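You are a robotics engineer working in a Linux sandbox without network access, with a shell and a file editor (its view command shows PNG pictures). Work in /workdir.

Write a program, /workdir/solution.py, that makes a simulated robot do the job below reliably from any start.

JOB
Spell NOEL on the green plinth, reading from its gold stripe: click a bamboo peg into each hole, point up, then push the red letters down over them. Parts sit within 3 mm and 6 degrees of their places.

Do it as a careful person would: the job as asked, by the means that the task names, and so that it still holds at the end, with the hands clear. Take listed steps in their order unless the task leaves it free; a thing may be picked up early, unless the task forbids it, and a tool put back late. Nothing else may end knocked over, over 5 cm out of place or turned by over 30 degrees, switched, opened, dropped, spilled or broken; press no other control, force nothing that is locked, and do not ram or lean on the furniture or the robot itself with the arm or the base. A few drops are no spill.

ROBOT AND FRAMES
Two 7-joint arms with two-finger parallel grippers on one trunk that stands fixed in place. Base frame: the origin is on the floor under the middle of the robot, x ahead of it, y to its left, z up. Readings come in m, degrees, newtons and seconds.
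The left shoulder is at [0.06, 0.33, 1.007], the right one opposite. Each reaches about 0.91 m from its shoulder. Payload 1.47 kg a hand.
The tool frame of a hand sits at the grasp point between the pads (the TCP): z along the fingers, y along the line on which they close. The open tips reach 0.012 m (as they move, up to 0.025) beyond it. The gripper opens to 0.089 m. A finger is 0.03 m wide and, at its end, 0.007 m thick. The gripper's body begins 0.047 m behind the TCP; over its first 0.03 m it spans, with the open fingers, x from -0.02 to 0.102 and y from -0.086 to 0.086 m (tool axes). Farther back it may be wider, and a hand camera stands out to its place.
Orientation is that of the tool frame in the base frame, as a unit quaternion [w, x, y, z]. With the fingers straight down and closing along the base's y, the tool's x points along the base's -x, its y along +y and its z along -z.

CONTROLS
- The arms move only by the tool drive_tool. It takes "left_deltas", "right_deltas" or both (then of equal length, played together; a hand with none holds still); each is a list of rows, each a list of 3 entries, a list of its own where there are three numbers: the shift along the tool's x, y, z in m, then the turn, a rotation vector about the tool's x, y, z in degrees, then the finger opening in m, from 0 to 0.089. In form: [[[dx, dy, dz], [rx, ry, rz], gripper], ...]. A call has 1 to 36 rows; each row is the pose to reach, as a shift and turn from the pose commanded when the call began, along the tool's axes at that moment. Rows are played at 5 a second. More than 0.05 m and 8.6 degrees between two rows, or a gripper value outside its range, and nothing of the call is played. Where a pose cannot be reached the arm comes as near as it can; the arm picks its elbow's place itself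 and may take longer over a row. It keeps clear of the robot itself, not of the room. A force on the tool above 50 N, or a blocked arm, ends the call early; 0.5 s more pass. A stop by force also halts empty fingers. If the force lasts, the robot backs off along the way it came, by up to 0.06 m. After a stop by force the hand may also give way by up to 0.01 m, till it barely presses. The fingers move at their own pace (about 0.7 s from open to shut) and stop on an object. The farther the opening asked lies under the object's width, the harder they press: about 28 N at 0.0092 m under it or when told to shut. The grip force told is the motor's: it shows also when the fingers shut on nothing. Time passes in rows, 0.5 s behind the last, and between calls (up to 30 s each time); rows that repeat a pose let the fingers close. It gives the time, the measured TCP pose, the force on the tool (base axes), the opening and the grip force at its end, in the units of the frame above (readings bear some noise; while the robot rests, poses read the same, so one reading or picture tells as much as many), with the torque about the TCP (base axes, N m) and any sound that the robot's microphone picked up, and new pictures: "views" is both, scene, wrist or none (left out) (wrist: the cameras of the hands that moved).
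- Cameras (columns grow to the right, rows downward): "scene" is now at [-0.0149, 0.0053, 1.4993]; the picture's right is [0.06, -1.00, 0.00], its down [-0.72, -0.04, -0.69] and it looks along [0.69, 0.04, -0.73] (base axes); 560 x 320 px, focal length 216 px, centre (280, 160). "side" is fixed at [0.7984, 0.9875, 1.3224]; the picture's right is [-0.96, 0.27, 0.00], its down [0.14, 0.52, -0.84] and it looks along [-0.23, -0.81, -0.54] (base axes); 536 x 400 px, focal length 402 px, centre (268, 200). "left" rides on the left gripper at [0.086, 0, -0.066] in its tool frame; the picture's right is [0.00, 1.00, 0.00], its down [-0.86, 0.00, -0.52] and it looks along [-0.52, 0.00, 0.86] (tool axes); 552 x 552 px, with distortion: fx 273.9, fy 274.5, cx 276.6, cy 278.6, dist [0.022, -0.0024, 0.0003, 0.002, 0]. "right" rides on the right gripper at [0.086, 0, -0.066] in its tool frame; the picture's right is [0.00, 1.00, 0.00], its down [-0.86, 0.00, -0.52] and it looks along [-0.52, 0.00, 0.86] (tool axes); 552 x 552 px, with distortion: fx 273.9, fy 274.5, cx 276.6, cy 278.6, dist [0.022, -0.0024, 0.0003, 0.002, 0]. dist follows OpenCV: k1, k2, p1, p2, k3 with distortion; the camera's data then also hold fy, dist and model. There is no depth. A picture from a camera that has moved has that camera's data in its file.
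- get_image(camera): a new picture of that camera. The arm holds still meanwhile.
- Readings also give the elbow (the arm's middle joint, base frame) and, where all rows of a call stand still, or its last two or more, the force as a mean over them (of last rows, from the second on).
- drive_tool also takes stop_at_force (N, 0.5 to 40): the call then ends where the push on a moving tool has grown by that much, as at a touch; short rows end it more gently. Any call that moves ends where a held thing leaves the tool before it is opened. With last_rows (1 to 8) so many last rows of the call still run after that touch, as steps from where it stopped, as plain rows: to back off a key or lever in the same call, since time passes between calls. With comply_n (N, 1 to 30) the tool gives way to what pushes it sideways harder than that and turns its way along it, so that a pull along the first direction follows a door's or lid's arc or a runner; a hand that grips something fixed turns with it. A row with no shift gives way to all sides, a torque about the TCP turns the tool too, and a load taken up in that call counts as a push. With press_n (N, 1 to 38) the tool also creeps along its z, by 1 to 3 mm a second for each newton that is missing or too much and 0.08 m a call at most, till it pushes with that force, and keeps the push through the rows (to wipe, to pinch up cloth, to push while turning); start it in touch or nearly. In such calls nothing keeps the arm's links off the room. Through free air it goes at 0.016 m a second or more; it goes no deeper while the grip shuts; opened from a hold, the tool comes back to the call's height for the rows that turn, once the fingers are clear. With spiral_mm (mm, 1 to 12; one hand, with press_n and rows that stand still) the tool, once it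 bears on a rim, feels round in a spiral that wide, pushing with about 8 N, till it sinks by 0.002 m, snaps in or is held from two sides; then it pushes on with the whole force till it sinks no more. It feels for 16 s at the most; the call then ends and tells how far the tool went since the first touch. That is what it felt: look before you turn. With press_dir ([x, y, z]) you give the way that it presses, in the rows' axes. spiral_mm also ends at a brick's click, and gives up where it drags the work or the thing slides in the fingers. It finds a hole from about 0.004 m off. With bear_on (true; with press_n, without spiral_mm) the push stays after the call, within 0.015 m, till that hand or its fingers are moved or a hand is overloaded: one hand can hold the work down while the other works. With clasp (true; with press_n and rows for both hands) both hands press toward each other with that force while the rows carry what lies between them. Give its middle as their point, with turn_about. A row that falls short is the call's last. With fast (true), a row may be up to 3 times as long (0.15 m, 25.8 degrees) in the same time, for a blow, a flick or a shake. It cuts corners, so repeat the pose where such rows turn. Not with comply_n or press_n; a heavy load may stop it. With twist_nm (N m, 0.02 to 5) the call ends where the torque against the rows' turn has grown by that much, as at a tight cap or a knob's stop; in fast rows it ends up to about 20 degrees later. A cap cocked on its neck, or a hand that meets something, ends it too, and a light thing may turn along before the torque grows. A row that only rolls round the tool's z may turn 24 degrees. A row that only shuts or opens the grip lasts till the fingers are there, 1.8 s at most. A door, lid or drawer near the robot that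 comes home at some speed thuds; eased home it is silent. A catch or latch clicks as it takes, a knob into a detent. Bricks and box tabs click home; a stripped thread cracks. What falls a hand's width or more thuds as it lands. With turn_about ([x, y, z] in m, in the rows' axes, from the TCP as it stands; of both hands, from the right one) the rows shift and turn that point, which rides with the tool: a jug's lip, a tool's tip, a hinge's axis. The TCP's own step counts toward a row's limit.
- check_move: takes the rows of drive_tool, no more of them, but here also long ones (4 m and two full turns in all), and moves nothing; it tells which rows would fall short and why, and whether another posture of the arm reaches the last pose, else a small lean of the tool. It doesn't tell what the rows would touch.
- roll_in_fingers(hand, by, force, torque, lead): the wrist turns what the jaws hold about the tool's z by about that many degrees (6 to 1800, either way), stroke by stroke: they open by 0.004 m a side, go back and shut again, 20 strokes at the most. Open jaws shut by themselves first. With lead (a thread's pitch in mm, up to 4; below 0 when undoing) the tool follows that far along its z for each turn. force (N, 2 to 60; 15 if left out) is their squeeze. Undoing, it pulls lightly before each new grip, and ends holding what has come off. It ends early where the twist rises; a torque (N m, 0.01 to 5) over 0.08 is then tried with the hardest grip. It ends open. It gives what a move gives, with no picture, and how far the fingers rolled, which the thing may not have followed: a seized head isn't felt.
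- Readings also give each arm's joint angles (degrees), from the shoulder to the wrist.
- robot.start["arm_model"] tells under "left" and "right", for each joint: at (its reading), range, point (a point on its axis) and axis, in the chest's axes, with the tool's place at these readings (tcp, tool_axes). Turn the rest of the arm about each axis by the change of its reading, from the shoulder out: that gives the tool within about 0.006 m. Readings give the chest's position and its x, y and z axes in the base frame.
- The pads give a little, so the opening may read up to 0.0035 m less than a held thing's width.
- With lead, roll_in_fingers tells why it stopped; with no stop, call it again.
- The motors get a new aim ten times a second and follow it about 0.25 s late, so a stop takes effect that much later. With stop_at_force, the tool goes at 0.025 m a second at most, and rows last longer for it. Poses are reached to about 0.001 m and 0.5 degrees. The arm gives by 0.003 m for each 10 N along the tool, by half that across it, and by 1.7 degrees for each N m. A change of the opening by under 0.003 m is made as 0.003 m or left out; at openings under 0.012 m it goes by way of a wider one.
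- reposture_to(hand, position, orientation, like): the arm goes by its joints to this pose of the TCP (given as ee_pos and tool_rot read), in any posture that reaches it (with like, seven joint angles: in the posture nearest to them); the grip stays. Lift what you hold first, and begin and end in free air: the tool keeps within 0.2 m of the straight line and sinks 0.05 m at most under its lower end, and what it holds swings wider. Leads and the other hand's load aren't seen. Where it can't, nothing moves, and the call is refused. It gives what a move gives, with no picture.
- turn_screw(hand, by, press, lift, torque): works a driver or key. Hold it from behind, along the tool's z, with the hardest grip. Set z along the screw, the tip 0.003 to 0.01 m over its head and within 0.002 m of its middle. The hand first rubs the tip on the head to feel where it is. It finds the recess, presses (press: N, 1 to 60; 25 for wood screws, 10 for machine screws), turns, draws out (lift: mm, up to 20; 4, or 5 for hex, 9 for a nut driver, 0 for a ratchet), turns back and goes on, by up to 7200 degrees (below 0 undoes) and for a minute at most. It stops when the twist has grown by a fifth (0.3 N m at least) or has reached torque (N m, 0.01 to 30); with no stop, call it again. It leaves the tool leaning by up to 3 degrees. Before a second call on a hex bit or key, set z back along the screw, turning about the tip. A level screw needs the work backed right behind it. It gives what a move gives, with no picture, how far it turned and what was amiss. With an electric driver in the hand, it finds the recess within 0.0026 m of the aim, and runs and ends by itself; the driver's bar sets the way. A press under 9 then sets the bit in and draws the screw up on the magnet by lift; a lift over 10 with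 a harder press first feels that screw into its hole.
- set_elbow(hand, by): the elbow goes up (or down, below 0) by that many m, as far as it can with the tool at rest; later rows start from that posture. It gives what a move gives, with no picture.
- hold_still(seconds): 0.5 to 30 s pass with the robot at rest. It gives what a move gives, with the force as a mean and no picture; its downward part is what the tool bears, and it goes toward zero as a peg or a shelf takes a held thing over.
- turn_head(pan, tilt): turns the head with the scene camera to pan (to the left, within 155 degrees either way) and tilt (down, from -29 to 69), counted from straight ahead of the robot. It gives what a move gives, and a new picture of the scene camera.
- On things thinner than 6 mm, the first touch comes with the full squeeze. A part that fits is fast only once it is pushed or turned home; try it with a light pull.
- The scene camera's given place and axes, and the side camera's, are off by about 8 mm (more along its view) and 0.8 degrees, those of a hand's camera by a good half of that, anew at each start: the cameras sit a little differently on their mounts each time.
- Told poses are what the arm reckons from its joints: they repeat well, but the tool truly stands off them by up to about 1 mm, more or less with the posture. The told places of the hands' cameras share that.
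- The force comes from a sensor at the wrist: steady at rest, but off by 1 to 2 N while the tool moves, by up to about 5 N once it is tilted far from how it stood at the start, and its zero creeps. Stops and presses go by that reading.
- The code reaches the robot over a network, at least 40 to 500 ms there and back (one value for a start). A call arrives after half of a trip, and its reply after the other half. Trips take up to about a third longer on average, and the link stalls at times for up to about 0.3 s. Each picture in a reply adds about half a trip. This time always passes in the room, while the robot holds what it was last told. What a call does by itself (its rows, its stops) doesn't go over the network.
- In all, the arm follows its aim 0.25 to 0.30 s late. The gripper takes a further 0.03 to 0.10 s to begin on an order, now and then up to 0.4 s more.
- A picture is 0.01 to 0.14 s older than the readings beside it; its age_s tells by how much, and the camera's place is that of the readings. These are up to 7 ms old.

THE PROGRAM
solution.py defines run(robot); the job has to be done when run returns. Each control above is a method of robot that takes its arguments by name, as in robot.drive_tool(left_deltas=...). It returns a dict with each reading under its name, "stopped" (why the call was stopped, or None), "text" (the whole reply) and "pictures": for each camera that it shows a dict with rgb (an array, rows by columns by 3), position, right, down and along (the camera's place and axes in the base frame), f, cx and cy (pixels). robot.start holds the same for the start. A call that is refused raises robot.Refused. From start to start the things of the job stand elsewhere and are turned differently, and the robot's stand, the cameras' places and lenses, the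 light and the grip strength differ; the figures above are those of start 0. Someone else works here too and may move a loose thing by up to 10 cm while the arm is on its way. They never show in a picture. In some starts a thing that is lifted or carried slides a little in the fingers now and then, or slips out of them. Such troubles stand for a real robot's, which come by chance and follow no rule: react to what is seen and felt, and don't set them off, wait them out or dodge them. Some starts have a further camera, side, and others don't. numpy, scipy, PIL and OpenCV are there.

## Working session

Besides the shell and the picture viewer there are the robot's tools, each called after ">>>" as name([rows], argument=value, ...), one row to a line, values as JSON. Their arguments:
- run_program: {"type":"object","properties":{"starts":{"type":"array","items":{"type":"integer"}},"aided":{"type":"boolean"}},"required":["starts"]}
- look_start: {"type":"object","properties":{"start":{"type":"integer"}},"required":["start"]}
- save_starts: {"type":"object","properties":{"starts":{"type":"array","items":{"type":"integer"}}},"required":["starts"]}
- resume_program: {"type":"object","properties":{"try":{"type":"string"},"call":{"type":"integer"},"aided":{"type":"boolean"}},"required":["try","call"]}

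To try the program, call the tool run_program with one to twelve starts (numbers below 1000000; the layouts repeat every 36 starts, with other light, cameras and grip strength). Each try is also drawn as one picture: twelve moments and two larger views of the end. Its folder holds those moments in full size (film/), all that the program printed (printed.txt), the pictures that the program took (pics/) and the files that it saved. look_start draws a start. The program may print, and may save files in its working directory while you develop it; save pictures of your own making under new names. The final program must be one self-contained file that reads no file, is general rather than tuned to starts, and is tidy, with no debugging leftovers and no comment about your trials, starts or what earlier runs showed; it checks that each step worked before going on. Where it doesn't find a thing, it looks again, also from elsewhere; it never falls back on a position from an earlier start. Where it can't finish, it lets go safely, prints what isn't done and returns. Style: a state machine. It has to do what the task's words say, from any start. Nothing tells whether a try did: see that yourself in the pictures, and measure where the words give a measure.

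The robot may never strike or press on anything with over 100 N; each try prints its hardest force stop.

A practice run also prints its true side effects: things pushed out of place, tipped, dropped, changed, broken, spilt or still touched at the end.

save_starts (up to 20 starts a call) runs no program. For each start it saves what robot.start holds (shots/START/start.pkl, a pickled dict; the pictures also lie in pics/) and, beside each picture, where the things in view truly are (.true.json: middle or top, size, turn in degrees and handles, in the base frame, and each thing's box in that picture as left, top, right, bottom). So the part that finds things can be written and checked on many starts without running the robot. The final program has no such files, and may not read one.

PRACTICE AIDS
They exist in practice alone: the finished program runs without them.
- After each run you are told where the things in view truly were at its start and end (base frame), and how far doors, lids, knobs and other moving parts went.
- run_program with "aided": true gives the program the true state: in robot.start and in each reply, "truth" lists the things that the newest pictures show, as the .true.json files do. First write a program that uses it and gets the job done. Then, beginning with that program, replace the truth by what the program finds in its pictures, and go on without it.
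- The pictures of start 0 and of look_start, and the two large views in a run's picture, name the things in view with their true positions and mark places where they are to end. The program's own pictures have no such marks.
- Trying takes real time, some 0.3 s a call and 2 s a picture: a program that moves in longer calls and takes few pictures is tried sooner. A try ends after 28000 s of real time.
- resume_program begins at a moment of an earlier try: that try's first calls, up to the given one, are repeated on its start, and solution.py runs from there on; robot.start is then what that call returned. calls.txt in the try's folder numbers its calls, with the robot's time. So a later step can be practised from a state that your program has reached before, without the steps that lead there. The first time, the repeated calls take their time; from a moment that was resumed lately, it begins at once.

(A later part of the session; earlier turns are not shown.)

```bash
cd /workdir && cat src/j_job.py | tail -n +421
```

```text
        self.eyes.views = []
        moved = apply(grasp.tool @ inverse(tool), thing.foot) - thing.foot
        if np.linalg.norm(moved) < 6 * MM and apart(tool, grasp.tool)[1] < 5:
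            return replace(grasp, tool=pose(moved * [-0.6, -0.6, 0]) @ grasp.tool)
        print(f'The {thing.name} has slid in the fingers.')
        return replace(grasp, tool=tool)

    def check_grip(self):
        """See how the thing sits in the fingers, and plan anew if it has slid."""
        move, grasp = self.move, self.present_grasp()
        distance, angle = apart(grasp.tool, move.grasp.tool)
        if distance > 4 * MM or angle > 1 or not move.arm.is_at(move.way_in[0], 6 * MM):
            return self.replan_in_hand(grasp) if self.may_repeat('replan', 5) else State.PUT_AWAY
        move.grasp = grasp
        if move.target.hole is not None:
            return State.AIM_PEG
        return State.PUSH_LETTER if move.target.home else State.SET_DOWN

    def aim_peg(self):
        """See the peg's foot and its hole in one picture, and correct the grasp by what is amiss.

        Along the line of sight the picture tells nothing; there the foot's height does, once it has been felt.
        """
        move, arm, peg, scene = self.move, self.move.arm, self.thing, self.scene
        view, frame = self.eyes.picture(arm), arm.tool @ inverse(move.grasp.tool)
        self.eyes.views = []
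        foot, hole = apply(frame, peg.foot), apply(scene.plinth, HOLES[move.target.hole])
        sight = unit(foot - view.camera[:3, 3])
        if slant_of(-sight) < 32:
            return State.ENTER_HOLE
        seen_foot, as_foot = locate_end(view, foot, frame[:3, 2], FOOT, 0.012)
        if as_foot < 0.82:
            print('The peg has slid far in the fingers.')
            return State.PUT_AWAY
        seen_hole, as_hole = locate_hole(view, hole)
        astray = (seen_hole - hole) * (as_hole > 0.8)
        if np.linalg.norm(astray) > 2.5 * MM:
            scene.shift(astray)
            move.target = replace(move.target, frame=pose(astray) @ move.target.frame)
            astray = 0
        felt = self.tries[self.tries['move'], 'enter'] > 0
        spread = np.diag([9, 9, 0.25] if felt else [1.5, 1.5, 1])
        across = np.eye(3) - np.outer(sight, sight)
        shift = spread @ across @ np.linalg.solve(across @ spread @ across + 0.1 * np.eye(3),
                                                  across @ (seen_foot - foot - astray))
        swing = np.cross(shift, Z) @ arm.tool[:3, 1]
        swing = math.degrees((swing - np.clip(swing, *np.array([-1, 1]) * (1.5 if felt else 3) * MM)) / 0.026)
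        frame = pose(foot + shift, rot(arm.tool[:3, 1], swing)) @ pose(-foot) @ frame
        move.grasp = replace(move.grasp, tool=inverse(frame) @ arm.tool)
        return State.ENTER_HOLE

    def peg_depth(self):
        """How far the foot of the peg in the hand is under the plinth's top."""
        return self.scene.top - apply(self.move.arm.tool @ inverse(self.move.grasp.tool), self.thing.foot)[2]

    def enter_hole(self):
        """Lower the peg gently; where it meets the plinth's top, feel round for the hole, and then aim again."""
        move, arm = self.move, self.move.arm
        arm.move_to(raised(move.way_in[0], -6 * MM), step=0.005)
        lag = (arm.commanded - arm.tool)[:3, 3] * [1, 1, 0]
        arm.touch_down(pose(lag) @ move.drop, 3)
        if self.peg_depth() < 2.5 * MM:
            arm.press(4, 3, self.SPIRAL)
        if 2.5 * MM < self.peg_depth() < 5 * MM:
            arm.press(7, 1.5, self.STILL[:6])
        if self.peg_depth() > 4.5 * MM:
            return State.SINK_PEG
        move.grasp = replace(move.grasp, tool=raised(move.grasp.tool, -self.peg_depth()))
        arm.drive(glide(arm.commanded, raised(arm.commanded, 5 * MM), step=0.003), touching=True)
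        arm.move_to(move.way_in[0], step=0.005)
        if self.may_repeat('enter', 4):
            return State.AIM_PEG
        print('The peg does not go into its hole.')
        return State.PUT_AWAY

    def sink_peg(self):
        """Take the peg down to where it has to click, rocking it if it jams.  Drawn out, it would lift the plinth."""
        move, arm, peg, scene = self.move, self.move.arm, self.thing, self.scene
        for stirring in (self.STILL[:6], self.ROCKING, self.ROCKING * [-1.3, 1]):
            if self.peg_depth() < 0.009 and arm.tool[2, 3] > move.drop[2, 3] + MM:
                arm.press(7, 2.5 if stirring.any() else 1.5, stirring)
        peg.hole, peg.rim = move.target.hole, scene.top
        peg.frame = scene.in_hole(peg.hole, min(self.peg_depth(), 0.013))
        return State.PRESS_PEG if move.target.home else State.LET_GO

    def press_peg(self):
        """Press a peg that stands in its hole until it clicks; it does so only while nothing pushes it aside."""
        move, arm, peg = self.move, self.move.arm, self.thing
        clicks = arm.clicks
        if not self.holding:
            arm.move_to(raised(move.pick, 8 * MM), step=0.008)
            if not arm.touch_down(raised(move.pick, move.drop[2, 3] - move.pick[2, 3] - 5 * MM), 2)['stopped']:
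                self.scene.lose(peg)
                arm.move_to(move.ready, step=0.01)
                raise Trouble('the fingers do not meet the peg')
        for give, stirring in ((1.5, self.STILL), (4, self.ROCKING)):
            if arm.clicks == clicks:
                arm.press(20 if self.holding else 25, give, stirring)
        depth = self.peg_depth()
        if not self.holding:
            arm.press(1, 1.5, self.STILL[:8])
        peg.clicked |= arm.clicks > clicks or not self.holding and depth > HOLE_DEPTH - MM
        peg.home = peg.clicked or not self.may_try(('press', peg.hole), 6)
        peg.frame = self.scene.in_hole(peg.hole, HOLE_DEPTH if peg.home else min(depth, 0.012))
        self.pegs_inspected = False
        return State.LET_GO

    def push_down(self, drop):
        """Push a letter down to a pose of the tool, and tell how far it stays short; a mere jolt doesn't end it."""
        arm = self.move.arm
        arm.move_to(raised(drop, 0.026))
        goal = pose((arm.commanded - arm.tool)[:3, 3] * [1, 1, 0]) @ raised(drop, -3 * MM)
        for push in range(4):
            arm.drive(glide(arm.commanded, goal, step=0.004), touching=True, stop_at_force=12)
            short = arm.tool[2, 3] - drop[2, 3]
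            if short < 4 * MM or push and short > self.ON_POINTS or arm.read('contact_force')[2] > 18:
                break
        return short

    def push_letter(self):
        """Push the letter down over its pegs; while their points miss its holes, try a little to each side."""
        move, arm, shape = self.move, self.move.arm, self.thing
        arm.move(glide_through([arm.commanded, *move.way_in[:-1]], 0.02))
        for aside in np.array([(0, 0), (0, 2), (0, -2), (3.5, 0), (-3.5, 0)]) * MM:
            short = self.push_down(pose(self.scene.plinth[:3, :2] @ aside) @ move.drop)
            if short < self.ON_POINTS:
                break
        if short > 0.011:
            print(f'The {shape.name} does not go down over its pegs.')
            self.blame(move.drop)
            arm.move(glide_through([arm.commanded, *move.way_in[-2::-1]], 0.01))
            if not self.may_try((shape, 'push'), 1):
                self.tries[shape, 'push'], self.pegs_inspected = 0, False
                self.unsure_ends.update([shape] * (len(shape.look_alikes) > 1))
            return self.replan_in_hand(self.present_grasp())
        self.scene.put(shape, min(self.scene.seats(shape), key=lambda seat: apart(seat, move.target.frame)[1]))
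        return State.LET_GO

    def set_down(self):
        """Lower the thing until it rests on the board."""
        move, arm = self.move, self.move.arm
        arm.move_to(raised(move.drop, 0.012), step=0.006, stop_at_force=4)
        arm.touch_down(raised(move.drop, -3 * MM), 3)
        self.scene.put(self.thing, move.target.frame)
        return State.LET_GO

    def let_go(self):
        """Open, draw back, and see how the thing has come to rest."""
        move, arm, thing = self.move, self.move.arm, self.thing
        arm.open_to(move.grasp.opening)
        self.holding = False
        arm.move_to(backed(arm.commanded, move.grasp.run_up), step=0.015)
        if isinstance(thing, Shape):
            views = [self.eyes.picture(each) for each in self.arms]
            if self.measure(thing, views, ANYHOW if move.target.home else AT_REST) and self.is_seated(thing):
                self.scene.seated.add(thing)
            self.letters_stay(views)
        elif thing.hole is None:
            self.measure(thing, [self.eyes.picture(arm)], AT_REST)
        return State.CHOOSE

    # ------------------------------------------------------------------------ when things go wrong

    def recover(self):
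        """Go on with what is still in the hand; what has left it has to be found again."""
        if not self.holding:
            return State.CHOOSE
        if self.has_hold() and self.may_repeat('recover', 3):
            return self.replan_in_hand(self.present_grasp())
        return State.PUT_AWAY

    def put_away(self):
        """Take what is in the hand to a free part of the board, and let go of it there."""
        scene, arm, grasp = self.scene, self.move.arm, self.move.grasp
        if self.has_hold() and self.may_repeat('put away', 1):
            body = np.vstack([hand_points(round(arm.width, 3)), apply(inverse(grasp.tool), self.thing.sparse)])
            relief = scene.relief(self.thing)
            for spot in scene.free_spots(self.thing):
                goal = pose(spot - Z * (body @ arm.commanded[2, :3]).min() + Z * 0.02, arm.commanded[:3, :3])
                path = next(routes(arm, arm.commanded, goal, body, relief), None)
                if path is not None and len(arm.model.follow(arm.posture, [*path, raised(goal, -0.03)])):
                    arm.move(path)
                    break
        self.empty_hand()
        return State.CHOOSE

    def empty_hand(self):
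        """Lower what is in the hand until it touches something, and let go there."""
        if self.holding:
            arm, grasp = self.move.arm, self.move.grasp
            self.holding = False
            self.scene.put(self.thing, arm.tool @ inverse(grasp.tool))
            self.scene.lose(self.thing)
            self.eyes.views = []
            if self.has_hold():
                floor = raised(arm.commanded, self.scene.top + TABLE - arm.commanded[2, 3])
                arm.drive(glide(arm.commanded, floor, step=0.005), touching=True, stop_at_force=3)
                arm.open_to(grasp.opening)
                arm.move_to(backed(arm.commanded, grasp.run_up))

    def finish(self):
        """Take the hands clear, and tell what isn't done."""
        for step in (self.empty_hand, *(functools.partial(self.eyes.park, arm) for arm in self.arms)):
            try:
                step()
            except (Trouble, self.robot.Refused) as trouble:
                print(f'FINISH: {trouble}')
        filled = [peg.hole for peg in self.scene.pegs if peg.clicked]
        undone = [f'no peg is clicked into hole {hole + 1}' for hole in range(len(HOLES)) if hole not in filled]
        undone += [f'the {shape.name} is not on its pegs' for shape in LETTERS if shape not in self.scene.seated]
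        print('Not done: ' + '; '.join(undone) + '.' if undone else 'NOEL stands on its pegs.')
        return State.DONE


def run(robot):
    Job(robot).run()
```

```bash
cd /workdir && cat src/g_room.py src/h_plans.py
```

```text
# ---------------------------------------------------------------------------- room to move

class Relief:
    """The height of whatever stands at each place of the table."""

    CELL, CORNER, SHAPE = 0.002, np.array([0.0, -0.9]), (600, 900)

    def __init__(self, heights):
        self.heights = np.array(np.broadcast_to(heights, self.SHAPE), np.float32)
        self.widened = {}

    def cells(self, points):
        index = np.clip(((points[..., :2] - self.CORNER) / self.CELL).astype(int), 0, np.array(self.SHAPE) - 1)
        return index[..., 0], index[..., 1]

    def plus(self, clouds):
        """This relief with things added, each given by points on its surface."""
        result = Relief(self.heights)
        for points in clouds:
            np.maximum.at(result.heights, self.cells(points), points[:, 2])
        return result

    def under(self, points, berth):
        """The greatest height within a berth around each point."""
        if berth not in self.widened:
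            self.widened[berth] = cv2.dilate(self.heights, disc(round(berth / self.CELL)))
        return self.widened[berth][self.cells(points)]

    def headroom(self, frames, points, berth):
        """For each of the frames, how high a body riding with it stays over everything."""
        placed = apply(frames, points)
        return (placed[..., 2] - self.under(placed, berth)).min(-1)


KIT = [((-370, 370), (-180, 60), BOARD), ((-140, 140), (-135, -105), -0.012),       # board, rack,
       ((-157, -110), (-43, 43), -0.015), ((110, 157), (-43, 43), -0.015),          # the blocks beside
       ((-187, 187), (-18, 18), -0.015), ((-175, 175), (-30, 30), 0.0)]             # the plinth, plinth


def kit_levels(points):
    """The level of the table or the kit under points, all in the plinth's frame."""
    x, y, levels = points[..., 0] / MM, points[..., 1] / MM, TABLE
    for (left, right), (near, far), level in KIT:
        levels = np.where((left < x) & (x < right) & (near < y) & (y < far), level, levels)
    return levels


def kit_relief(plinth):
    middles = [corner + (np.arange(size) + 0.5) * Relief.CELL for corner, size in zip(Relief.CORNER, Relief.SHAPE)]
    return Relief(plinth[2, 3] + kit_levels(apply(inverse(plinth), level_grid(*middles, 0.0))))


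def find_clutter(views, plinth):
    """Points within the other things that stand on the table around the board."""
    grid = np.moveaxis(np.mgrid[-0.6:0.6:0.006, -0.18:0.3:0.006, TABLE + 0.006:0.12:0.006], 0, 3)
    columns = apply(plinth, grid[kit_levels(grid[:, :, 0]) == TABLE])
    kept, votes = Evidence(views, 'pale').carve(columns.reshape(-1, 3), 0)
    solid = np.zeros(columns.shape[:2], bool)
    solid.ravel()[kept[votes >= 2]] = True
    return columns[solid & (solid.cumsum(1) > 0.6 * np.arange(solid.shape[1]))]


def routes(arm, start, goal, body, relief, margin=0.012):
    """Paths of the tool that keep a body riding with it clear of the relief, the lowest first."""
    if relief.headroom(goal, body, 0.002) < -MM:
        return
    top, ways = max(start[2, 3], goal[2, 3]), [False, True]
    for level in [0, *np.arange(top, top + 0.25, 0.02)]:
        above = [arm.model.within_reach(raised(end, level - end[2, 3]), 0.012) if level > end[2, 3] + MM else end
                 for end in (start, goal)]
        rise = [] if above[0] is start else list(glide(start, above[0]))
        descent = [] if above[1] is goal else list(glide(above[1], goal))
        if descent and relief.headroom(glide(above[1], goal, step=0.008), body, 0.002).min() < -MM:
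            continue
        for long_way in list(ways):
            fine = np.array([above[0], *glide(*above, long_way, step=0.015)])
            if relief.headroom(fine, body, margin).min() >= margin / 2:
                ways.remove(long_way)
                yield np.array(rise + list(glide(*above, long_way, step=0.04)) + descent)
        if not ways:
            return


def gap_between(links, other_links):
    """The least distance between the middle lines of two arms."""
    first, second = (np.concatenate([np.linspace(a, b, 8) for a, b in itertools.pairwise(chain)])
                     for chain in (links, other_links))
    return np.linalg.norm(first[:, None] - second, axis=2).min()


def travel(arm, goal, relief, posture=None):
    """Take an empty hand to a pose; a posture that is given is the one to arrive in."""
    body = hand_points(round(arm.width, 2))
    if posture is None:
        postures = arm.model.postures_for(goal)
        if not len(postures):
            raise Trouble(f'the {arm.side} hand cannot reach that pose')
        posture = postures[0]
    for path in routes(arm, arm.commanded, goal, body, relief):
        trails = arm.model.follow(arm.posture, path)
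        if len(trails) and np.abs(trails[0, -1] - posture).max() < 1.2 and len(path) < 30:
            try:
                return arm.move(path)
            except Trouble:
                break
    aloft = relief.heights.max() + 0.11
    if arm.commanded[2, 3] < aloft - 0.01:
        arm.move_to(arm.model.within_reach(raised(arm.commanded, aloft - arm.commanded[2, 3])))
    above = goal if goal[2, 3] > aloft else arm.model.within_reach(raised(goal, aloft - goal[2, 3]))
    if not arm.reposture(above, posture):
        for tool in (arm.commanded, above):
            neutral = pose(arm.model.shoulder + [0.42, 0, 0.08], pointing(swing_and_twist(tool)[1], 0))
            for easy in arm.model.postures_for(neutral)[:1]:
                arm.reposture(neutral, easy)
        if not arm.reposture(above, posture):
            raise Trouble(f'the {arm.side} arm finds no way')
    if above is not goal:
        arm.move_to(goal)


def viewpoints(arm, target, heading, pitch, distance, roll, relief):
    """Poses from which an arm's camera looks at a target about as wished, the best first."""
    changes = np.array(list(itertools.product(
        (0, -15, 15, -30, 30, -50, 50), (0, 10, 20, 35), (1, 1.2, 1.45, 1.8),
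        range(-180, 180, 45) if roll is None else (roll, roll - 35, roll + 35))), float)
    headings, pitches = heading + changes[:, 0], np.minimum(pitch + changes[:, 1], 90)
    sights = Rotation.from_euler('ZYZ', np.c_[headings, pitches - 90, changes[:, 3]], degrees=True).as_matrix()
    turns = sights @ pointing(0, -CAMERA_AIM)
    tools = pose(target + sights[:, :, 2] * distance * changes[:, 2:3] - turns @ CAMERA_PLACE, turns)
    cost = np.abs(changes[:, 0]) / 30 + changes[:, 1] / 18 + 2.5 * (changes[:, 2] - 1)
    cost += apart(arm.commanded, tools)[1] / 250 if roll is None else np.abs(changes[:, 3] - roll) / 70
    good = (arm.model.spare_reach(tools) > 0.02) & (slant_of(-turns[:, :, 2]) < 66) & (tools[:, 0, 3] > 0.28)
    for index in np.flatnonzero(good)[np.argsort(cost[good])]:
        if relief.headroom(tools[index], hand_points(WIDE_OPEN), 0.02) > 0.02:
            postures = arm.model.postures_for(tools[index])
            if len(postures) and arm.model.strain(postures[:1])[0] < 1.5:
                yield tools[index], postures[0]


# ---------------------------------------------------------------------------- grasps

@dataclass(eq=False)
class Grasp:
    """A way to hold a thing."""

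    tool: np.ndarray       # in the thing's frame
    span: float            # the thing's size between the pads
    width: float           # what is left of it in the grip
    opening: float         # for coming and leaving
    run_up: float          # from where the hand comes, back along the fingers
    cost: float
    seats: bool = True     # whether the thing can be pushed home in it

    @property
    def body(self):
        """The room that the hand needs to come, shut and leave."""
        return swept_hand(round(self.opening, 3), round(self.width, 3))


@functools.lru_cache(None)
def swept_hand(opening, width):
    return np.vstack([hand_points(width), hand_points(opening), hand_points(opening)[::2] - Z * 0.03])


FOAM_SQUASH = 0.585
PAD_HALF_WIDTH, PAD_LENGTH, PALM = 0.015, 0.042, 0.043


def letter_grasps_from(shape, closing, fingers):
    """The best few grasps of a letter for a direction of closing and of the fingers."""
    turn = np.c_[np.cross(closing, fingers), closing, fingers]
    across, between, deep = (shape.surface @ turn).T
    ahead, options = np.flatnonzero(np.abs(fingers) > 0.01), []
    for aside in np.linspace(-48, 48, 25) * MM:
        corners = (aside + np.array([[-1], [1]]) * PAD_HALF_WIDTH) * turn[ahead, 0] * np.sign(fingers[ahead])
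        inside_far_faces = ((LETTER_SIZE[ahead] / 2 - 4 * MM - corners) / np.abs(fingers[ahead])).min()
        for tip in min(inside_far_faces, deep.min() + PALM + 0.025) - np.array([0, 0.012, 0.024]):
            lane = (np.abs(across - aside) < PAD_HALF_WIDTH + 5 * MM) & (deep < tip + 5 * MM)
            pads = (np.abs(across - aside) < PAD_HALF_WIDTH) & (np.abs(deep - tip + PAD_LENGTH / 2) < PAD_LENGTH / 2)
            if pads.any():
                low, high = between[lane].min(), between[lane].max()
                area = min((between[pads] < low + MM).sum(), (between[pads] > high - MM).sum()) * 2.5 ** 2
                width = FOAM_SQUASH * (high - low)
                tool = pose(turn @ [aside, (low + high) / 2, tip - finger_reach(width)], turn)
                lever = np.hypot(across[pads].mean() - across.mean(), deep[pads].mean() - deep.mean())
                cost = 1.5 * max(0, 1 - area / 800) + lever / 0.1 + 5 * max(0, tip - deep.min() - 0.05)
                if area > 300:
                    options.append(Grasp(tool, high - low, width, min(high - low + 0.022, WIDE_OPEN),
                                         tip - deep.min() + 0.02, cost, seats=closing is Y))
    kept = []
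    for grasp in sorted(options, key=lambda option: option.cost):
        if len(kept) < 3 and all(apart(grasp.tool, other.tool)[0] > 0.02 for other in kept):
            kept.append(grasp)
    return kept


@functools.lru_cache(None)
def letter_grasps(shape):
    """Grasps by the faces and by the sides.  The latter squash the holes out of their places."""
    grasps = [grasp for closing in (Y, X) for angle in range(0, 360, 15)
              for grasp in letter_grasps_from(shape, closing, rot(closing, angle) @ -Z)]
    return grasps + [replace(grasp, tool=grasp.tool @ pose(rotation=rot(Z, 180))) for grasp in grasps]


def peg_grasp(turn, corner, side, cost, seats=False, span=2 * PEG_RADIUS, play=0.016):
    """A grasp with one corner of the pads, or what lies between them, at a place given in millimetres."""
    tool = pose(np.array(corner) * MM - turn @ [side * PAD_HALF_WIDTH, 0, finger_reach(span)], turn)
    return Grasp(tool, span, span, span + play, 0.035, cost, seats)


def finger_presses():
    """The ends of the shut fingers on a peg's point."""
    return [Grasp(pose(rotation=pointing(0, tilt)) @ pose(-Z * finger_reach(0)), 0.0, 0.0, 0.0, 0.02, abs(tilt) / 10)
            for tilt in (0, 8, 16, -8)]


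def standing_peg_grasps(depth, seats=True, play=0.016):
    """Grasps from above.  With a positive tilt the hand's camera sees the foot from the side."""
    return [peg_grasp(pointing(0, sign * tilt), (sign * aside, 0, -depth), sign, cost + 1.2 * (sign < 0), seats,
                      play=play)
            for sign in (1, -1) for tilt, aside, cost in ((30, -3, 0.2), (15, -7, 0), (0, -10, 0.6), (42, 0, 0.6))]


@functools.lru_cache(None)
def lying_peg_grasps():
    """Grasps across a peg and, for tight spots, by its ends; the pads reach down to what it lies on."""
    grasps, middle = [], -Z * PEG_LENGTH / 2 / MM
    for spin, tilt in itertools.product((0, 180, 90, -90), (30, 40, 50, 60, 75, 90, 105, 120, 130, 140, 150)):
        turn, side = rot(X, spin) @ pointing(0, tilt), np.sign(tilt - 90)
        if abs(spin) == 90:
            ways = [(along, 2.0, PEG_LENGTH, 0.009) for along in ((0,) if side else (0, -12, 12))]
        else:
            ways = [(along, abs(along) / 30 + cost, 2 * PEG_RADIUS, play) for play, cost in ((0.016, 0), (0.007, 1))
                    for along in ((-9, -3, 3, 9) if side else (0, -20, 20))]
        grasps += [peg_grasp(turn, middle + rot(X, spin) @ [3.3, 0, along], side, cost, span=span, play=play)
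                   for along, cost, span, play in ways]
    return grasps


# ---------------------------------------------------------------------------- plans

@dataclass(eq=False)
class Place:
    """A pose of a thing, with the shifts from it by which the thing is brought or taken away."""

    frame: np.ndarray
    way: list
    cost: float = 0.0
    exacting: bool = False     # only for grasps that can push the thing home
    home: bool = False
    hole: int = None           # for a peg, the hole that it goes into


@dataclass(eq=False)
class Move:
    """One arm takes a thing from one place to another."""

    arm: Arm
    grasp: Grasp
    source: Place
    target: Place
    carry: np.ndarray = None
    trail: np.ndarray = None   # the arm's postures on the whole way

    @property
    def pick(self):
        return self.source.frame @ self.grasp.tool

    @property
    def drop(self):
        return self.target.frame @ self.grasp.tool

    @property
    def ready(self):
        return backed(self.pick, self.grasp.run_up)

    @property
    def way_out(self):
        return [pose(shift) @ self.pick for shift in (0 * Z, *self.source.way)]

    @property
    def way_in(self):
        return [pose(shift) @ self.drop for shift in (*self.target.way[::-1], 0 * Z)]

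    @property
    def path(self):
        return [*glide_through([self.ready, *self.way_out]), *self.carry,
                *glide_through([*self.way_in, backed(self.drop, self.grasp.run_up)])]


def glide_through(tools, step=0.03):
    return [row for start, end in itertools.pairwise(tools) for row in glide(start, end, step=step)]


class Planner:
    """Finds the cheapest chain of moves that takes a thing to a goal, by way of resting places.

    Costs begin as rough guesses; only those on the cheapest chain are looked into more closely.
    """

    REGRASP = 2.0

    def __init__(self, arms, solid, grasps, sources, stages, goals, obstacles, clutter, blamed):
        self.arms, self.solid, self.grasps, self.places = arms, solid, grasps, [*sources, *stages, *goals]
        self.sources, self.stages, self.goals = np.split(
            np.arange(len(self.places)), np.cumsum([len(sources), len(stages)]))
        self.obstacles, self.clutter = obstacles, clutter
        self.everything = Relief(np.maximum(obstacles.heights, clutter.heights))
        self.frames = np.array([place.frame for place in self.places])
        self.tools = self.frames[:, None] @ np.array([grasp.tool for grasp in grasps])
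        self.costs = np.array([self.rough_costs(arm, blamed) for arm in arms])
        self.rolls = np.array([arm.model.roll(self.tools) for arm in arms]) / 400
        self.cleared, self.rehearsed, self.holder = set(), {}, None

    def rough_costs(self, arm, blamed):
        """For each place and grasp; poses at which this arm has had trouble cost more."""
        run_ups = pose(-Z * np.array([[grasp.run_up] for grasp in self.grasps]))
        costs = np.maximum(arm.model.effort(self.tools), arm.model.effort(self.tools @ run_ups))
        costs += np.add.outer([place.cost for place in self.places], [grasp.cost / 2 for grasp in self.grasps])
        costs[np.outer([place.exacting for place in self.places], [not g.seats for g in self.grasps])] = np.inf
        for culprit, tool in blamed:
            costs += 1.5 * (culprit is arm) * (np.abs(self.tools - tool) @ [1, 1, 1, 8] < 0.25).all(-1)
        distances, angles = apart(arm.commanded, self.tools[self.sources].reshape(-1, 4, 4))
        costs[self.sources] += (0.6 * distances + angles / 400).reshape(len(self.sources), -1)
        return costs

    def begin_in_hand(self, arm):
        """The thing is in that arm's hand already, in the first of the grasps."""
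        self.holder = arm
        self.costs[:, self.sources] = np.inf
        self.costs[self.arms.index(arm), self.sources, 0] = 0
        self.cleared.update(self.sources)

    def cheapest_chain(self):
        """Its cost, and its moves as the numbers of an arm, two places and a grasp."""
        to_go = np.full(len(self.places), np.inf)
        to_go[self.goals] = 0
        for _ in range(2):
            onward = (self.costs + to_go[:, None]).min(1, keepdims=True)
            to_go[self.stages] = (self.costs[:, self.stages] + onward).min((0, 2), initial=np.inf) + self.REGRASP
        total, chain, here = 0.0, [], self.sources
        while here[0] not in self.goals:
            there = np.flatnonzero(to_go < to_go[here[0]])
            grasps = np.flatnonzero(np.isfinite(self.costs[:, here]).any((0, 1)))
            if not len(grasps):
                return np.inf, []
            costs, rolls = self.costs[..., grasps], self.rolls[..., grasps]
            haul = np.abs(self.frames[here, None] - self.frames[there]).sum(2) @ [0.03, 0.03, 0.03, 0.8]
            steps = costs[:, here, None] + costs[:, None, there] + (haul + to_go[there])[..., None]
            steps += np.abs(rolls[:, here, None] - rolls[:, None, there])
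            if not np.isfinite(steps.min()):
                return np.inf, []
            arm, source, target, grasp = np.unravel_index(steps.argmin(), steps.shape)
            total += steps.min() - to_go[there[target]] + self.REGRASP * bool(chain)
            chain.append((arm, here[source], there[target], grasps[grasp]))
            here = there[target:target + 1]
        return total, chain

    def clear(self, place):
        """Strike out the grasps for which there is no room at a place, and mark the tight ones."""
        self.cleared.add(place)
        for index in np.flatnonzero(np.isfinite(self.costs[:, place]).any(0)):
            points = apply(self.tools[place, index], self.grasps[index].body)
            points = points[points[:, 2] < self.frames[place, 2, 3] + 0.16]
            touching, tight, cluttered = ((points[:, 2] < relief.under(points, berth) + gap).sum()
                                          for relief, berth, gap in ((self.obstacles, 2 * MM, 0.4 * MM),
                                                                     (self.obstacles, 8 * MM, 2.5 * MM),
                                                                     (self.clutter, 4 * MM, 0)))
            self.costs[:, place, index] += np.inf if touching else (tight > 0) + 0.5 * math.sqrt(cluttered)

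    def rehearse(self, arm, source, target, grasp):
        """The move with a route and the postures for it; None if there are none."""
        move = Move(self.arms[arm], self.grasps[grasp], self.places[source], self.places[target])
        model, holding = move.arm.model, self.holder is not None and source in self.sources
        hand = hand_points(round(move.grasp.width, 3))
        body = np.vstack([hand, apply(inverse(move.grasp.tool), self.solid.sparse)])
        for way in (move.way_out[1:], move.way_in[:-1]):
            if len(way) > 1 and self.obstacles.headroom(np.array(glide_through(way, 0.01)), body, 0.004).min() < 0:
                return None
        postures = move.arm.posture if holding else model.postures_for(move.ready)
        postures = postures[np.argsort(model.strain(postures) + np.abs(postures - move.arm.posture).max(1))]
        start, end = move.way_out[-1], move.way_in[0]
        near = apart(start, end)[0] < 3 * MM and apart(start, end)[1] < 3
        for move.carry in [glide(start, end)] if near else routes(move.arm, start, end, body, self.everything):
            skipped = len(glide(move.ready, move.pick)) * holding
            trails = model.follow(postures, move.path[skipped:])
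            if len(trails):
                move.trail = trails[0]
                return move
        return None

    def plan(self):
        """The cost of the cheapest chain that stands a closer look, and its first move."""
        while len(self.rehearsed) < 60:
            cost, chain = self.cheapest_chain()
            if not chain:
                break
            unseen = {place for step in chain for place in step[1:3]} - self.cleared
            for place in unseen:
                self.clear(place)
            if not unseen and all(self.works(step) for step in chain):
                return cost, self.rehearsed[chain[0]]
        return np.inf, None

    def works(self, step):
        """Whether a move stands its rehearsal; if not, its two ends get dearer, and at last are struck out."""
        arm, source, target, grasp = step
        again = step in self.rehearsed
        if not again:
            self.rehearsed[step] = self.rehearse(*step)
        if self.rehearsed[step] is None:
            self.costs[arm, source, grasp] += 0.25
            self.costs[arm, target, grasp] += np.inf if again else 0.5
        return self.rehearsed[step] is not None
```

```bash
cd /workdir && cat src/i_scene.py src/d_plinth.py
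```

```text
# ---------------------------------------------------------------------------- what is known of the table

class Scene:
    """Where the plinth, the letters and the pegs are, and where they can be put."""

    def __init__(self, arms):
        self.arms, self.plinth = arms, None
        self.letters, self.seated, self.pegs = {}, set(), []
        self.lost = dict.fromkeys(LETTERS)      # letters to look for, and where they were last
        self.peg_last_seen = None
        self.kit = self.clutter = Relief(0.0)
        self.blamed = []                        # arms and tool poses at which something went wrong

    @property
    def top(self):
        return self.plinth[2, 3]

    def set_plinth(self, plinth):
        self.plinth, self.kit = plinth, kit_relief(plinth)

    def shift(self, by):
        """The board has slid, with all that is on it."""
        self.set_plinth(pose(by) @ self.plinth)
        for thing, frame in [*self.things(Shape), *self.things(Peg)]:
            self.put(thing, pose(by) @ frame)

    def local(self, points):
        return apply(inverse(self.plinth), points)

    def seats(self, shape):
        """The poses in which a letter reads right; the O does either way round."""
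        return [self.plinth @ shape.seat @ turn for turn in shape.look_alikes if turn[2, 2] > 0]

    def things(self, kind, without=None):
        pairs = self.letters.items() if kind is Shape else [(peg, peg.frame) for peg in self.pegs]
        return [pair for pair in pairs if pair[0] is not without]

    def frame_of(self, thing):
        return thing.frame if isinstance(thing, Peg) else self.letters[thing]

    def put(self, thing, frame):
        if isinstance(thing, Peg):
            thing.frame = frame
        else:
            self.letters[thing] = frame
            self.lost.pop(thing, None)

    def lose(self, thing):
        if isinstance(thing, Peg):
            self.pegs.remove(thing)
            self.peg_last_seen = thing.frame[:3, 3]
        else:
            self.lost[thing] = self.letters.pop(thing)[:3, 3]
            self.seated.discard(thing)

    def obstacles(self, without=None):
        """The kit with the things on it; a letter that is lost might stand anywhere."""
        top = USUAL_TOP if self.plinth is None else self.top
        ground = Relief(top + BOARD + LETTER_SIZE[2] + 0.005) if self.lost else self.kit
        return ground.plus([apply(frame, thing.surface) for kind in (Shape, Peg)
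                            for thing, frame in self.things(kind, without)])

    def relief(self, without=None):
        return Relief(np.maximum(self.obstacles(without).heights, self.clutter.heights))

    def evidence(self, views, thing):
        return Evidence(views, 'bamboo' if isinstance(thing, Peg) else 'red', self.things(type(thing), thing))

    @property
    def open_holes(self):
        return [hole for hole in range(len(HOLES)) if all(peg.hole != hole for peg in self.pegs)]

    def free_spots(self, without):
        """Points on the ends of the board, those with the most room around them first."""
        spots = apply(self.plinth, [[side * x, y, BOARD] for side in (1, -1) for x in (0.24, 0.28, 0.32)
                                    for y in (-0.125, -0.08, -0.035, 0.01)])
        obstacles = self.obstacles(without)
        room = sum(obstacles.under(spots, berth) < self.top + BOARD + MM for berth in (0.03, 0.045, 0.06, 0.08))
        return [spots[index] for index in np.argsort(-room, kind='stable') if room[index]]

    def resting_places(self, shape, rests, ends_only=False):
        """Free places on the board for a letter, in each of some ways of resting."""
        spots = [(side * x, y) for side in (1, -1) for x in (235, 280, 325) for y in (-125, -80, -35, 10)]
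        spots += [] if ends_only else [(x, -76) for x in range(-180, 181, 60)]
        obstacles, places = self.obstacles(shape), []
        for rest, yaw in itertools.product(rests, range(0, 360, 30)):
            height = np.abs(rest[2]) @ LETTER_SIZE / 2
            frames = pose([[x * MM, y * MM, BOARD + height] for x, y in spots], rot(Z, yaw) @ rest)
            for frame in frames:
                points = apply(frame, shape.sparse)
                if (kit_levels(points * [1.015, 1.04, 1]) == BOARD).all():
                    points = apply(self.plinth, points)
                    if obstacles.under(points, 0.012).max() < self.top + BOARD + MM:
                        crowded = obstacles.under(points, 0.04).max() > self.top + 0.005
                        places.append(Place(self.plinth @ frame, [0.025 * Z], 0.2 * crowded))
        return places

    def way_to_seat(self, shape):
        """Ways from a seat with their costs; between seated neighbours a letter comes from the front."""
        above, front = 0.032 * Z, -0.062 * self.plinth[:3, 1]
        number = LETTERS.index(shape)
        if self.seated & set(LETTERS[max(number - 1, 0):number] + LETTERS[number + 1:number + 2]):
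            return [([above, above + front], 0.0), ([above], 0.8)]
        return [([above], 0.0)]

    def letter_sources(self, shape):
        """A standing letter may be taken with a little lean: it tips into the grip."""
        frame = self.letters[shape]
        x, y, z = self.local(frame[:3, 3])
        if abs(x) < 0.2 and abs(y) < 0.04 and z > 0.045:
            ways = self.way_to_seat(shape)
        else:
            ways = [([0.025 * Z], 0.0)]
        leans = (0, 5, -5, 10, -10) if abs(frame[2, 2]) > 0.98 else (0,)
        pivot = pose(Z * 0.02 * np.sign(frame[2, 2]))
        return [Place(frame @ pivot @ pose(rotation=rot(X, lean)) @ inverse(pivot), way, cost + abs(lean) / 8,
                      exacting=lean != 0) for lean in leans for way, cost in ways]

    def letter_goals(self, shape):
        """Where the arm is too short for the upright letter, its top leans toward the reader."""
        return [Place(self.plinth @ pose(rotation=rot(X, lean)) @ inverse(self.plinth) @ seat, way,
                      cost + 1.5 * (lean / 5) ** 1.5, exacting=True, home=True)
                for seat in self.seats(shape) for lean in (0, 5, 10) for way, cost in self.way_to_seat(shape)]

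    def plan(self, thing, grasps, sources, stages, goals, held):
        """The cost and the first move of a plan; `held` is the arm and the grasp that have the thing already."""
        if not goals:
            return np.inf, None
        if held:
            arm, grasp = held
            grasps, sources = [grasp, *grasps], [Place(arm.commanded @ inverse(grasp.tool), [])]
        planner = Planner(self.arms, thing, grasps, sources, stages, goals,
                          self.obstacles(thing), self.clutter, self.blamed)
        if held:
            planner.begin_in_hand(arm)
        return planner.plan()

    def plan_letter(self, shape, staging, held=None):
        """To the letter's seat; with `staging`, by way of the board if that is easier."""
        upward = self.letters[shape][2, :3]
        rests = [np.eye(3), *(rest for rest in RESTS[2:] if rest[2] @ upward > 0.5 or upward[2] < -0.5)]
        stages = self.resting_places(shape, rests) if staging else []
        return self.plan(shape, letter_grasps(shape), self.letter_sources(shape), stages, self.letter_goals(shape), held)

    def plan_aside(self, shape, held=None, suits=lambda frame: True):
        """To an end of the board, upright if that can be."""
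        nearest = max(RESTS, key=lambda rest: rest[2] @ self.letters[shape][2, :3])
        goals = self.resting_places(shape, [np.eye(3)], ends_only=True)
        if nearest is not RESTS[0]:
            goals += [replace(place, cost=place.cost + 2) for place in self.resting_places(shape, [nearest], True)]
        goals = [goal for goal in goals if suits(goal.frame)]
        return self.plan(shape, letter_grasps(shape), self.letter_sources(shape), [], goals, held)

    def in_hole(self, hole, depth=HOLE_DEPTH):
        """The pose of a peg that stands so deep in a hole."""
        return self.plinth @ pose(HOLES[hole] + Z * (PEG_LENGTH - depth))

    def plan_press(self, peg, grasps):
        """For a peg that stands in its hole."""
        up = (peg.frame[2, 3] - self.in_hole(peg.hole)[2, 3]) * Z
        sources = [Place(pose(peg.frame[:3, 3], turn[:3, :3]), []) for turn in PEG_TURNS]
        goals = [Place(pose(-up) @ source.frame, [up], home=True, hole=peg.hole) for source in sources]
        return self.plan(peg, grasps, sources, [], goals, None)

    def peg_places(self, peg, standing):
        """Free places on the board for a peg."""
        if standing:
            return [Place(pose(spot + Z * PEG_LENGTH) @ turn, [0.022 * Z], number / 20)
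                    for number, spot in enumerate(self.free_spots(peg)[:10]) for turn in PEG_TURNS]
        return [Place(peg_at(spot + Z * PEG_RADIUS, turn[:3, 0]), [0.03 * Z], 0.5)
                for spot in self.free_spots(peg)[:10] for turn in PEG_TURNS[::2]]

    def plan_peg(self, peg, holes, held=None):
        """Into one of the holes, as far as it goes without a press.

        Only a deep grasp is firm enough for that, so a lying peg is first stood up on the board.
        """
        if not peg.standing:
            middle, axis = apply(peg.frame, peg.foot / 2), peg.frame[:3, 2]
            if abs(axis[2]) < 0.08:
                middle[2] += np.clip(self.kit.under(middle, 0) + PEG_RADIUS - middle[2], 0, 2 * MM)
                axis = unit(axis * [1, 1, 0])
            source = Place(peg_at(middle, axis), [0.03 * Z])
            return self.plan(peg, lying_peg_grasps(), [source], self.peg_places(peg, False),
                             self.peg_places(peg, True), held)
        cover = self.obstacles(peg).under(apply(self.plinth, HOLES), 0.008) - self.top
        goals = [Place(self.in_hole(hole, 0.012) @ turn, [0.024 * Z], exacting=True, hole=hole)
                 for hole in holes if cover[hole] < MM for turn in PEG_TURNS]
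        sources = [Place(peg.frame @ turn, [0.022 * Z]) for turn in PEG_TURNS]
        if peg.rim is not None:
            return self.plan(peg, standing_peg_grasps(22), sources, [], goals, held)
        grasps = standing_peg_grasps(22) + standing_peg_grasps(12, False, 0.009)
        return self.plan(peg, grasps, sources, self.peg_places(peg, True), goals, held)


class Eyes:
    """Takes pictures, and puts the hand cameras where they are needed."""

    ELBOW_ROOM = 0.23

    def __init__(self, robot, readings, scene):
        self.robot, self.readings, self.scene, self.arms = robot, readings, scene, scene.arms
        self.views = []                         # the pictures since anything last moved

    def other(self, arm):
        return self.arms[arm is self.arms[0]]

    def nearer_arm(self, target):
        return min(self.arms, key=lambda arm: np.linalg.norm(arm.model.shoulder - target))

    def picture(self, arm):
        self.readings.update(self.robot.get_image(camera=arm.side))
        self.views.append(View(self.readings['pictures'][arm.side], self.arms, arm))
        return self.views[-1]

    def go_to_view(self, arm, target, heading, pitch, distance, roll=None, keep_off=()):
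        """Aim a camera at a target from about this direction, clear of some postures of the other arm."""
        relief = self.scene.relief()
        for tool, posture in itertools.islice(viewpoints(arm, target, heading, pitch, distance, roll, relief), 4):
            links = arm.model.links(posture)
            if all(gap_between(links, chain) > self.ELBOW_ROOM for chain in keep_off):
                if not keep_off and gap_between(links, self.other(arm).links) < self.ELBOW_ROOM + 0.05:
                    self.park(self.other(arm))
                try:
                    arm.open_to(WIDE_OPEN)
                    travel(arm, tool, relief, posture)
                    return True
                except Trouble:
                    continue
        return False

    def look(self, arm, target, heading, pitch, distance, roll=None):
        """A picture of a target, or None; the heading counts outward from the shoulder's line to it."""
        heading = heading_of(target - arm.model.shoulder) + arm.outward * heading
        if self.go_to_view(arm, target, heading, pitch, distance, roll and roll * arm.outward):
            return self.picture(arm)
        return None

    def park(self, arm):
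        """Draw a hand back to its own side, with its camera on the table."""
        middle = self.scene.plinth[:3, 3] if self.scene.plinth is not None else np.array([0.7, 0.0, USUAL_TOP])
        sight = middle - [0.27, middle[1] + 0.42 * arm.outward, 1.08]
        if not self.go_to_view(arm, middle, heading_of(sight), 35, np.linalg.norm(sight), 0,
                               keep_off=[self.other(arm).links[:2]]):
            raise Trouble(f'the {arm.side} hand cannot be drawn back')

    def post_observer(self, move):
        """Put the idle hand out of a move's way, and if possible where it sees the move's end."""
        arm, target = self.other(move.arm), move.target.frame[:3, 3]
        chains = [move.arm.links, *(move.arm.model.links(posture) for posture in move.trail[::2])]
        sight = target - apply(arm.tool, CAMERA_PLACE)
        aimed = unit(sight) @ arm.tool[:3, :3] @ rot(Y, -CAMERA_AIM)[:, 2] > 0.87 and np.linalg.norm(sight) < 0.5
        clear = min(gap_between(arm.links, chain) for chain in chains) > self.ELBOW_ROOM
        if clear and arm.width > 0.08 and (aimed or move.target.hole is not None):
            return
        for heading, pitch, distance in ((40, 25, 0.33), (55, 25, 0.4), (55, 30, 0.5), (60, 30, 0.65)):
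            if move.target.hole is None and \
                    self.go_to_view(arm, target, -arm.outward * heading, pitch, distance, keep_off=chains):
                return
        self.park(arm)



# ---------------------------------------------------------------------------- the plinth

BOARD, TABLE = -0.024, -0.036          # their levels, from the plinth's top
USUAL_TOP = 0.776                      # where the search for the plinth's top begins
HOLES = np.array([[x * MM, 0, 0] for x in (-148, -98, -41, 21, 53, 101, 142)])


def spot_plinth(views):
    """A rough pose of the plinth: a green bar of its size on a wooden ground."""
    cell = 0.005
    grid = level_grid(np.arange(0.3, 1.1, cell), np.arange(-0.7, 0.7, cell), USUAL_TOP)
    green, wood = (np.max([view.sample(getattr(view, colour), grid) for view in views], 0)
                   for colour in ('green', 'wood'))
    unseen = ~np.any([view.sees(grid) for view in views], 0)
    offsets = level_grid(*[np.arange(-45, 46) * cell] * 2, 0.0)
    best, found = 0.1, None
    for yaw in range(-180, 0, 6):
        along, across = np.abs(offsets @ rot(Z, yaw))[..., :2].transpose(2, 0, 1)
        bar = (along < 0.175) & (across < 0.026)
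        ground = (along < 0.21) & (across < 0.075) & ~((along < 0.185) & (across < 0.04))
        score = (cv2.filter2D(np.maximum(green, 0.2 * unseen), -1, bar / bar.sum())
                 - cv2.filter2D(1.5 * green + 1 - np.maximum(wood, 0.7 * unseen), -1, ground / ground.sum()))
        if score.max() > best:
            best, found = score.max(), pose(grid.reshape(-1, 3)[score.argmax()], rot(Z, yaw))
    return found


def dark_spots(view):
    """Middles of the round dark spots on green, in pixels."""
    green = view.rgb[..., 1]
    ground = cv2.morphologyEx(green, cv2.MORPH_CLOSE, np.ones((31, 31), np.uint8))
    count, labels, boxes, middles = cv2.connectedComponentsWithStats((green < 0.6 * ground).astype(np.uint8))
    spots = []
    for label in range(1, count):
        left, top, width, height, area = boxes[label]
        if area < 8 or max(width, height) > 30 or area < 0.5 * width * height or min(left, top) < 5:
            continue
        window = np.s_[top - 5:top + height + 5, left - 5:left + width + 5]
        spot = (labels[window] == label).astype(np.uint8)
        ring = cv2.dilate(spot, disc(4)) > cv2.dilate(spot, disc(2))
        if view.green[window][ring].mean() > 0.85 and not view.hidden[window][spot > 0].any():
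            spots.append(middles[label])
    return np.array(spots).reshape(-1, 2)


def match_holes(view, near):
    """Lay the row of holes over a view's dark spots, with the gold stripe in front of it.

    Gives the numbers of the holes seen, their pixels and the plinth's pose, or None.
    """
    pixels = dark_spots(view)
    spots = view.on_level(pixels, near[2, 3])
    close = np.linalg.norm(spots - near[:3, 3], axis=1) < 0.3
    pixels, spots = pixels[close], spots[close]
    best, match = 3.0, None
    for a, b in itertools.permutations(spots, 2):
        for i, j in itertools.combinations(range(len(HOLES)), 2):
            stretch = np.linalg.norm(b - a) / (HOLES[j, 0] - HOLES[i, 0])
            if j - i < 2 or abs(stretch - 1) > 0.15:
                continue
            middle = a - unit(b - a) * stretch * HOLES[i, 0]
            gaps = np.linalg.norm(middle + HOLES[:, None, :1] * stretch * unit(b - a) - spots, axis=2)
            hit = gaps.min(1) < 4 * MM
            score = (1 - gaps.min(1)[hit] / 0.01).sum() - 4 * abs(stretch - 1) \
                - 5 * np.linalg.norm(middle - near[:3, 3])
            if score > best:
                camera = view.camera[:3, 3]
                plinth = pose(camera + (middle - camera) / stretch, rot(Z, heading_of(b - a)))
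                front, back = (view.sample(view.yellow, apply(plinth, HOLES + side * Y)) for side in (-0.025, 0.025))
                if (front - back).mean() > 0.1:
                    best, match = score, (np.flatnonzero(hit), pixels[gaps.argmin(1)[hit]], plinth)
    return match


def calibrate(sightings, plinth, arms):
    """Fit the plinth's pose and the mounts of the hand cameras to sightings of the holes.

    Each picture may also have been taken a little off the pose that its arm reckoned.
    """
    spread = np.r_[np.tile([0.004, 0.004, 0.008, 0.007, 0.007, 0.007], len(arms)),
                   np.tile([0.0005] * 3 + [0.001] * 3, len(sightings))]

    def unpack(values):
        errors = [nudge(six) for six in values[4:].reshape(-1, 6)]
        return plinth @ nudge([*values[:3], 0, 0, values[3]]), dict(zip(arms, errors)), errors[len(arms):]

    def misses(values):
        frame, mounts, strays = unpack(values)
        gaps = [view.project(apply(frame, HOLES[numbers]), view.told @ mounts[view.carrier] @ stray) - pixels
                for (view, numbers, pixels), stray in zip(sightings, strays)]
        return np.r_[np.vstack(gaps).ravel() / 0.25, values[4:] / spread]

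    fit = least_squares(misses, np.zeros(4 + len(spread)), x_scale=0.005)
    fit = least_squares(misses, fit.x, x_scale=0.005, loss='soft_l1', f_scale=3, max_nfev=8)
    frame, mounts, _ = unpack(fit.x)
    board = apply(frame, level_grid(np.arange(-0.3, 0.3, 0.01), np.array([-0.16, -0.08, -0.06]), BOARD))
    for arm in arms:
        arm.mount_error = mounts[arm]
        arm.board_yellow, arm.board_warmth = np.median(np.vstack(
            [view.sample(np.dstack([view.yellow, view.warmth]), board)[view.sample(view.wood, board) > 0.9]
             for view, _, _ in sightings if view.carrier is arm]), 0)
    for view, _, _ in sightings:
        view.recalibrated()
    return frame, 0.25 * np.median(np.abs(fit.fun[:-len(spread)]))
```

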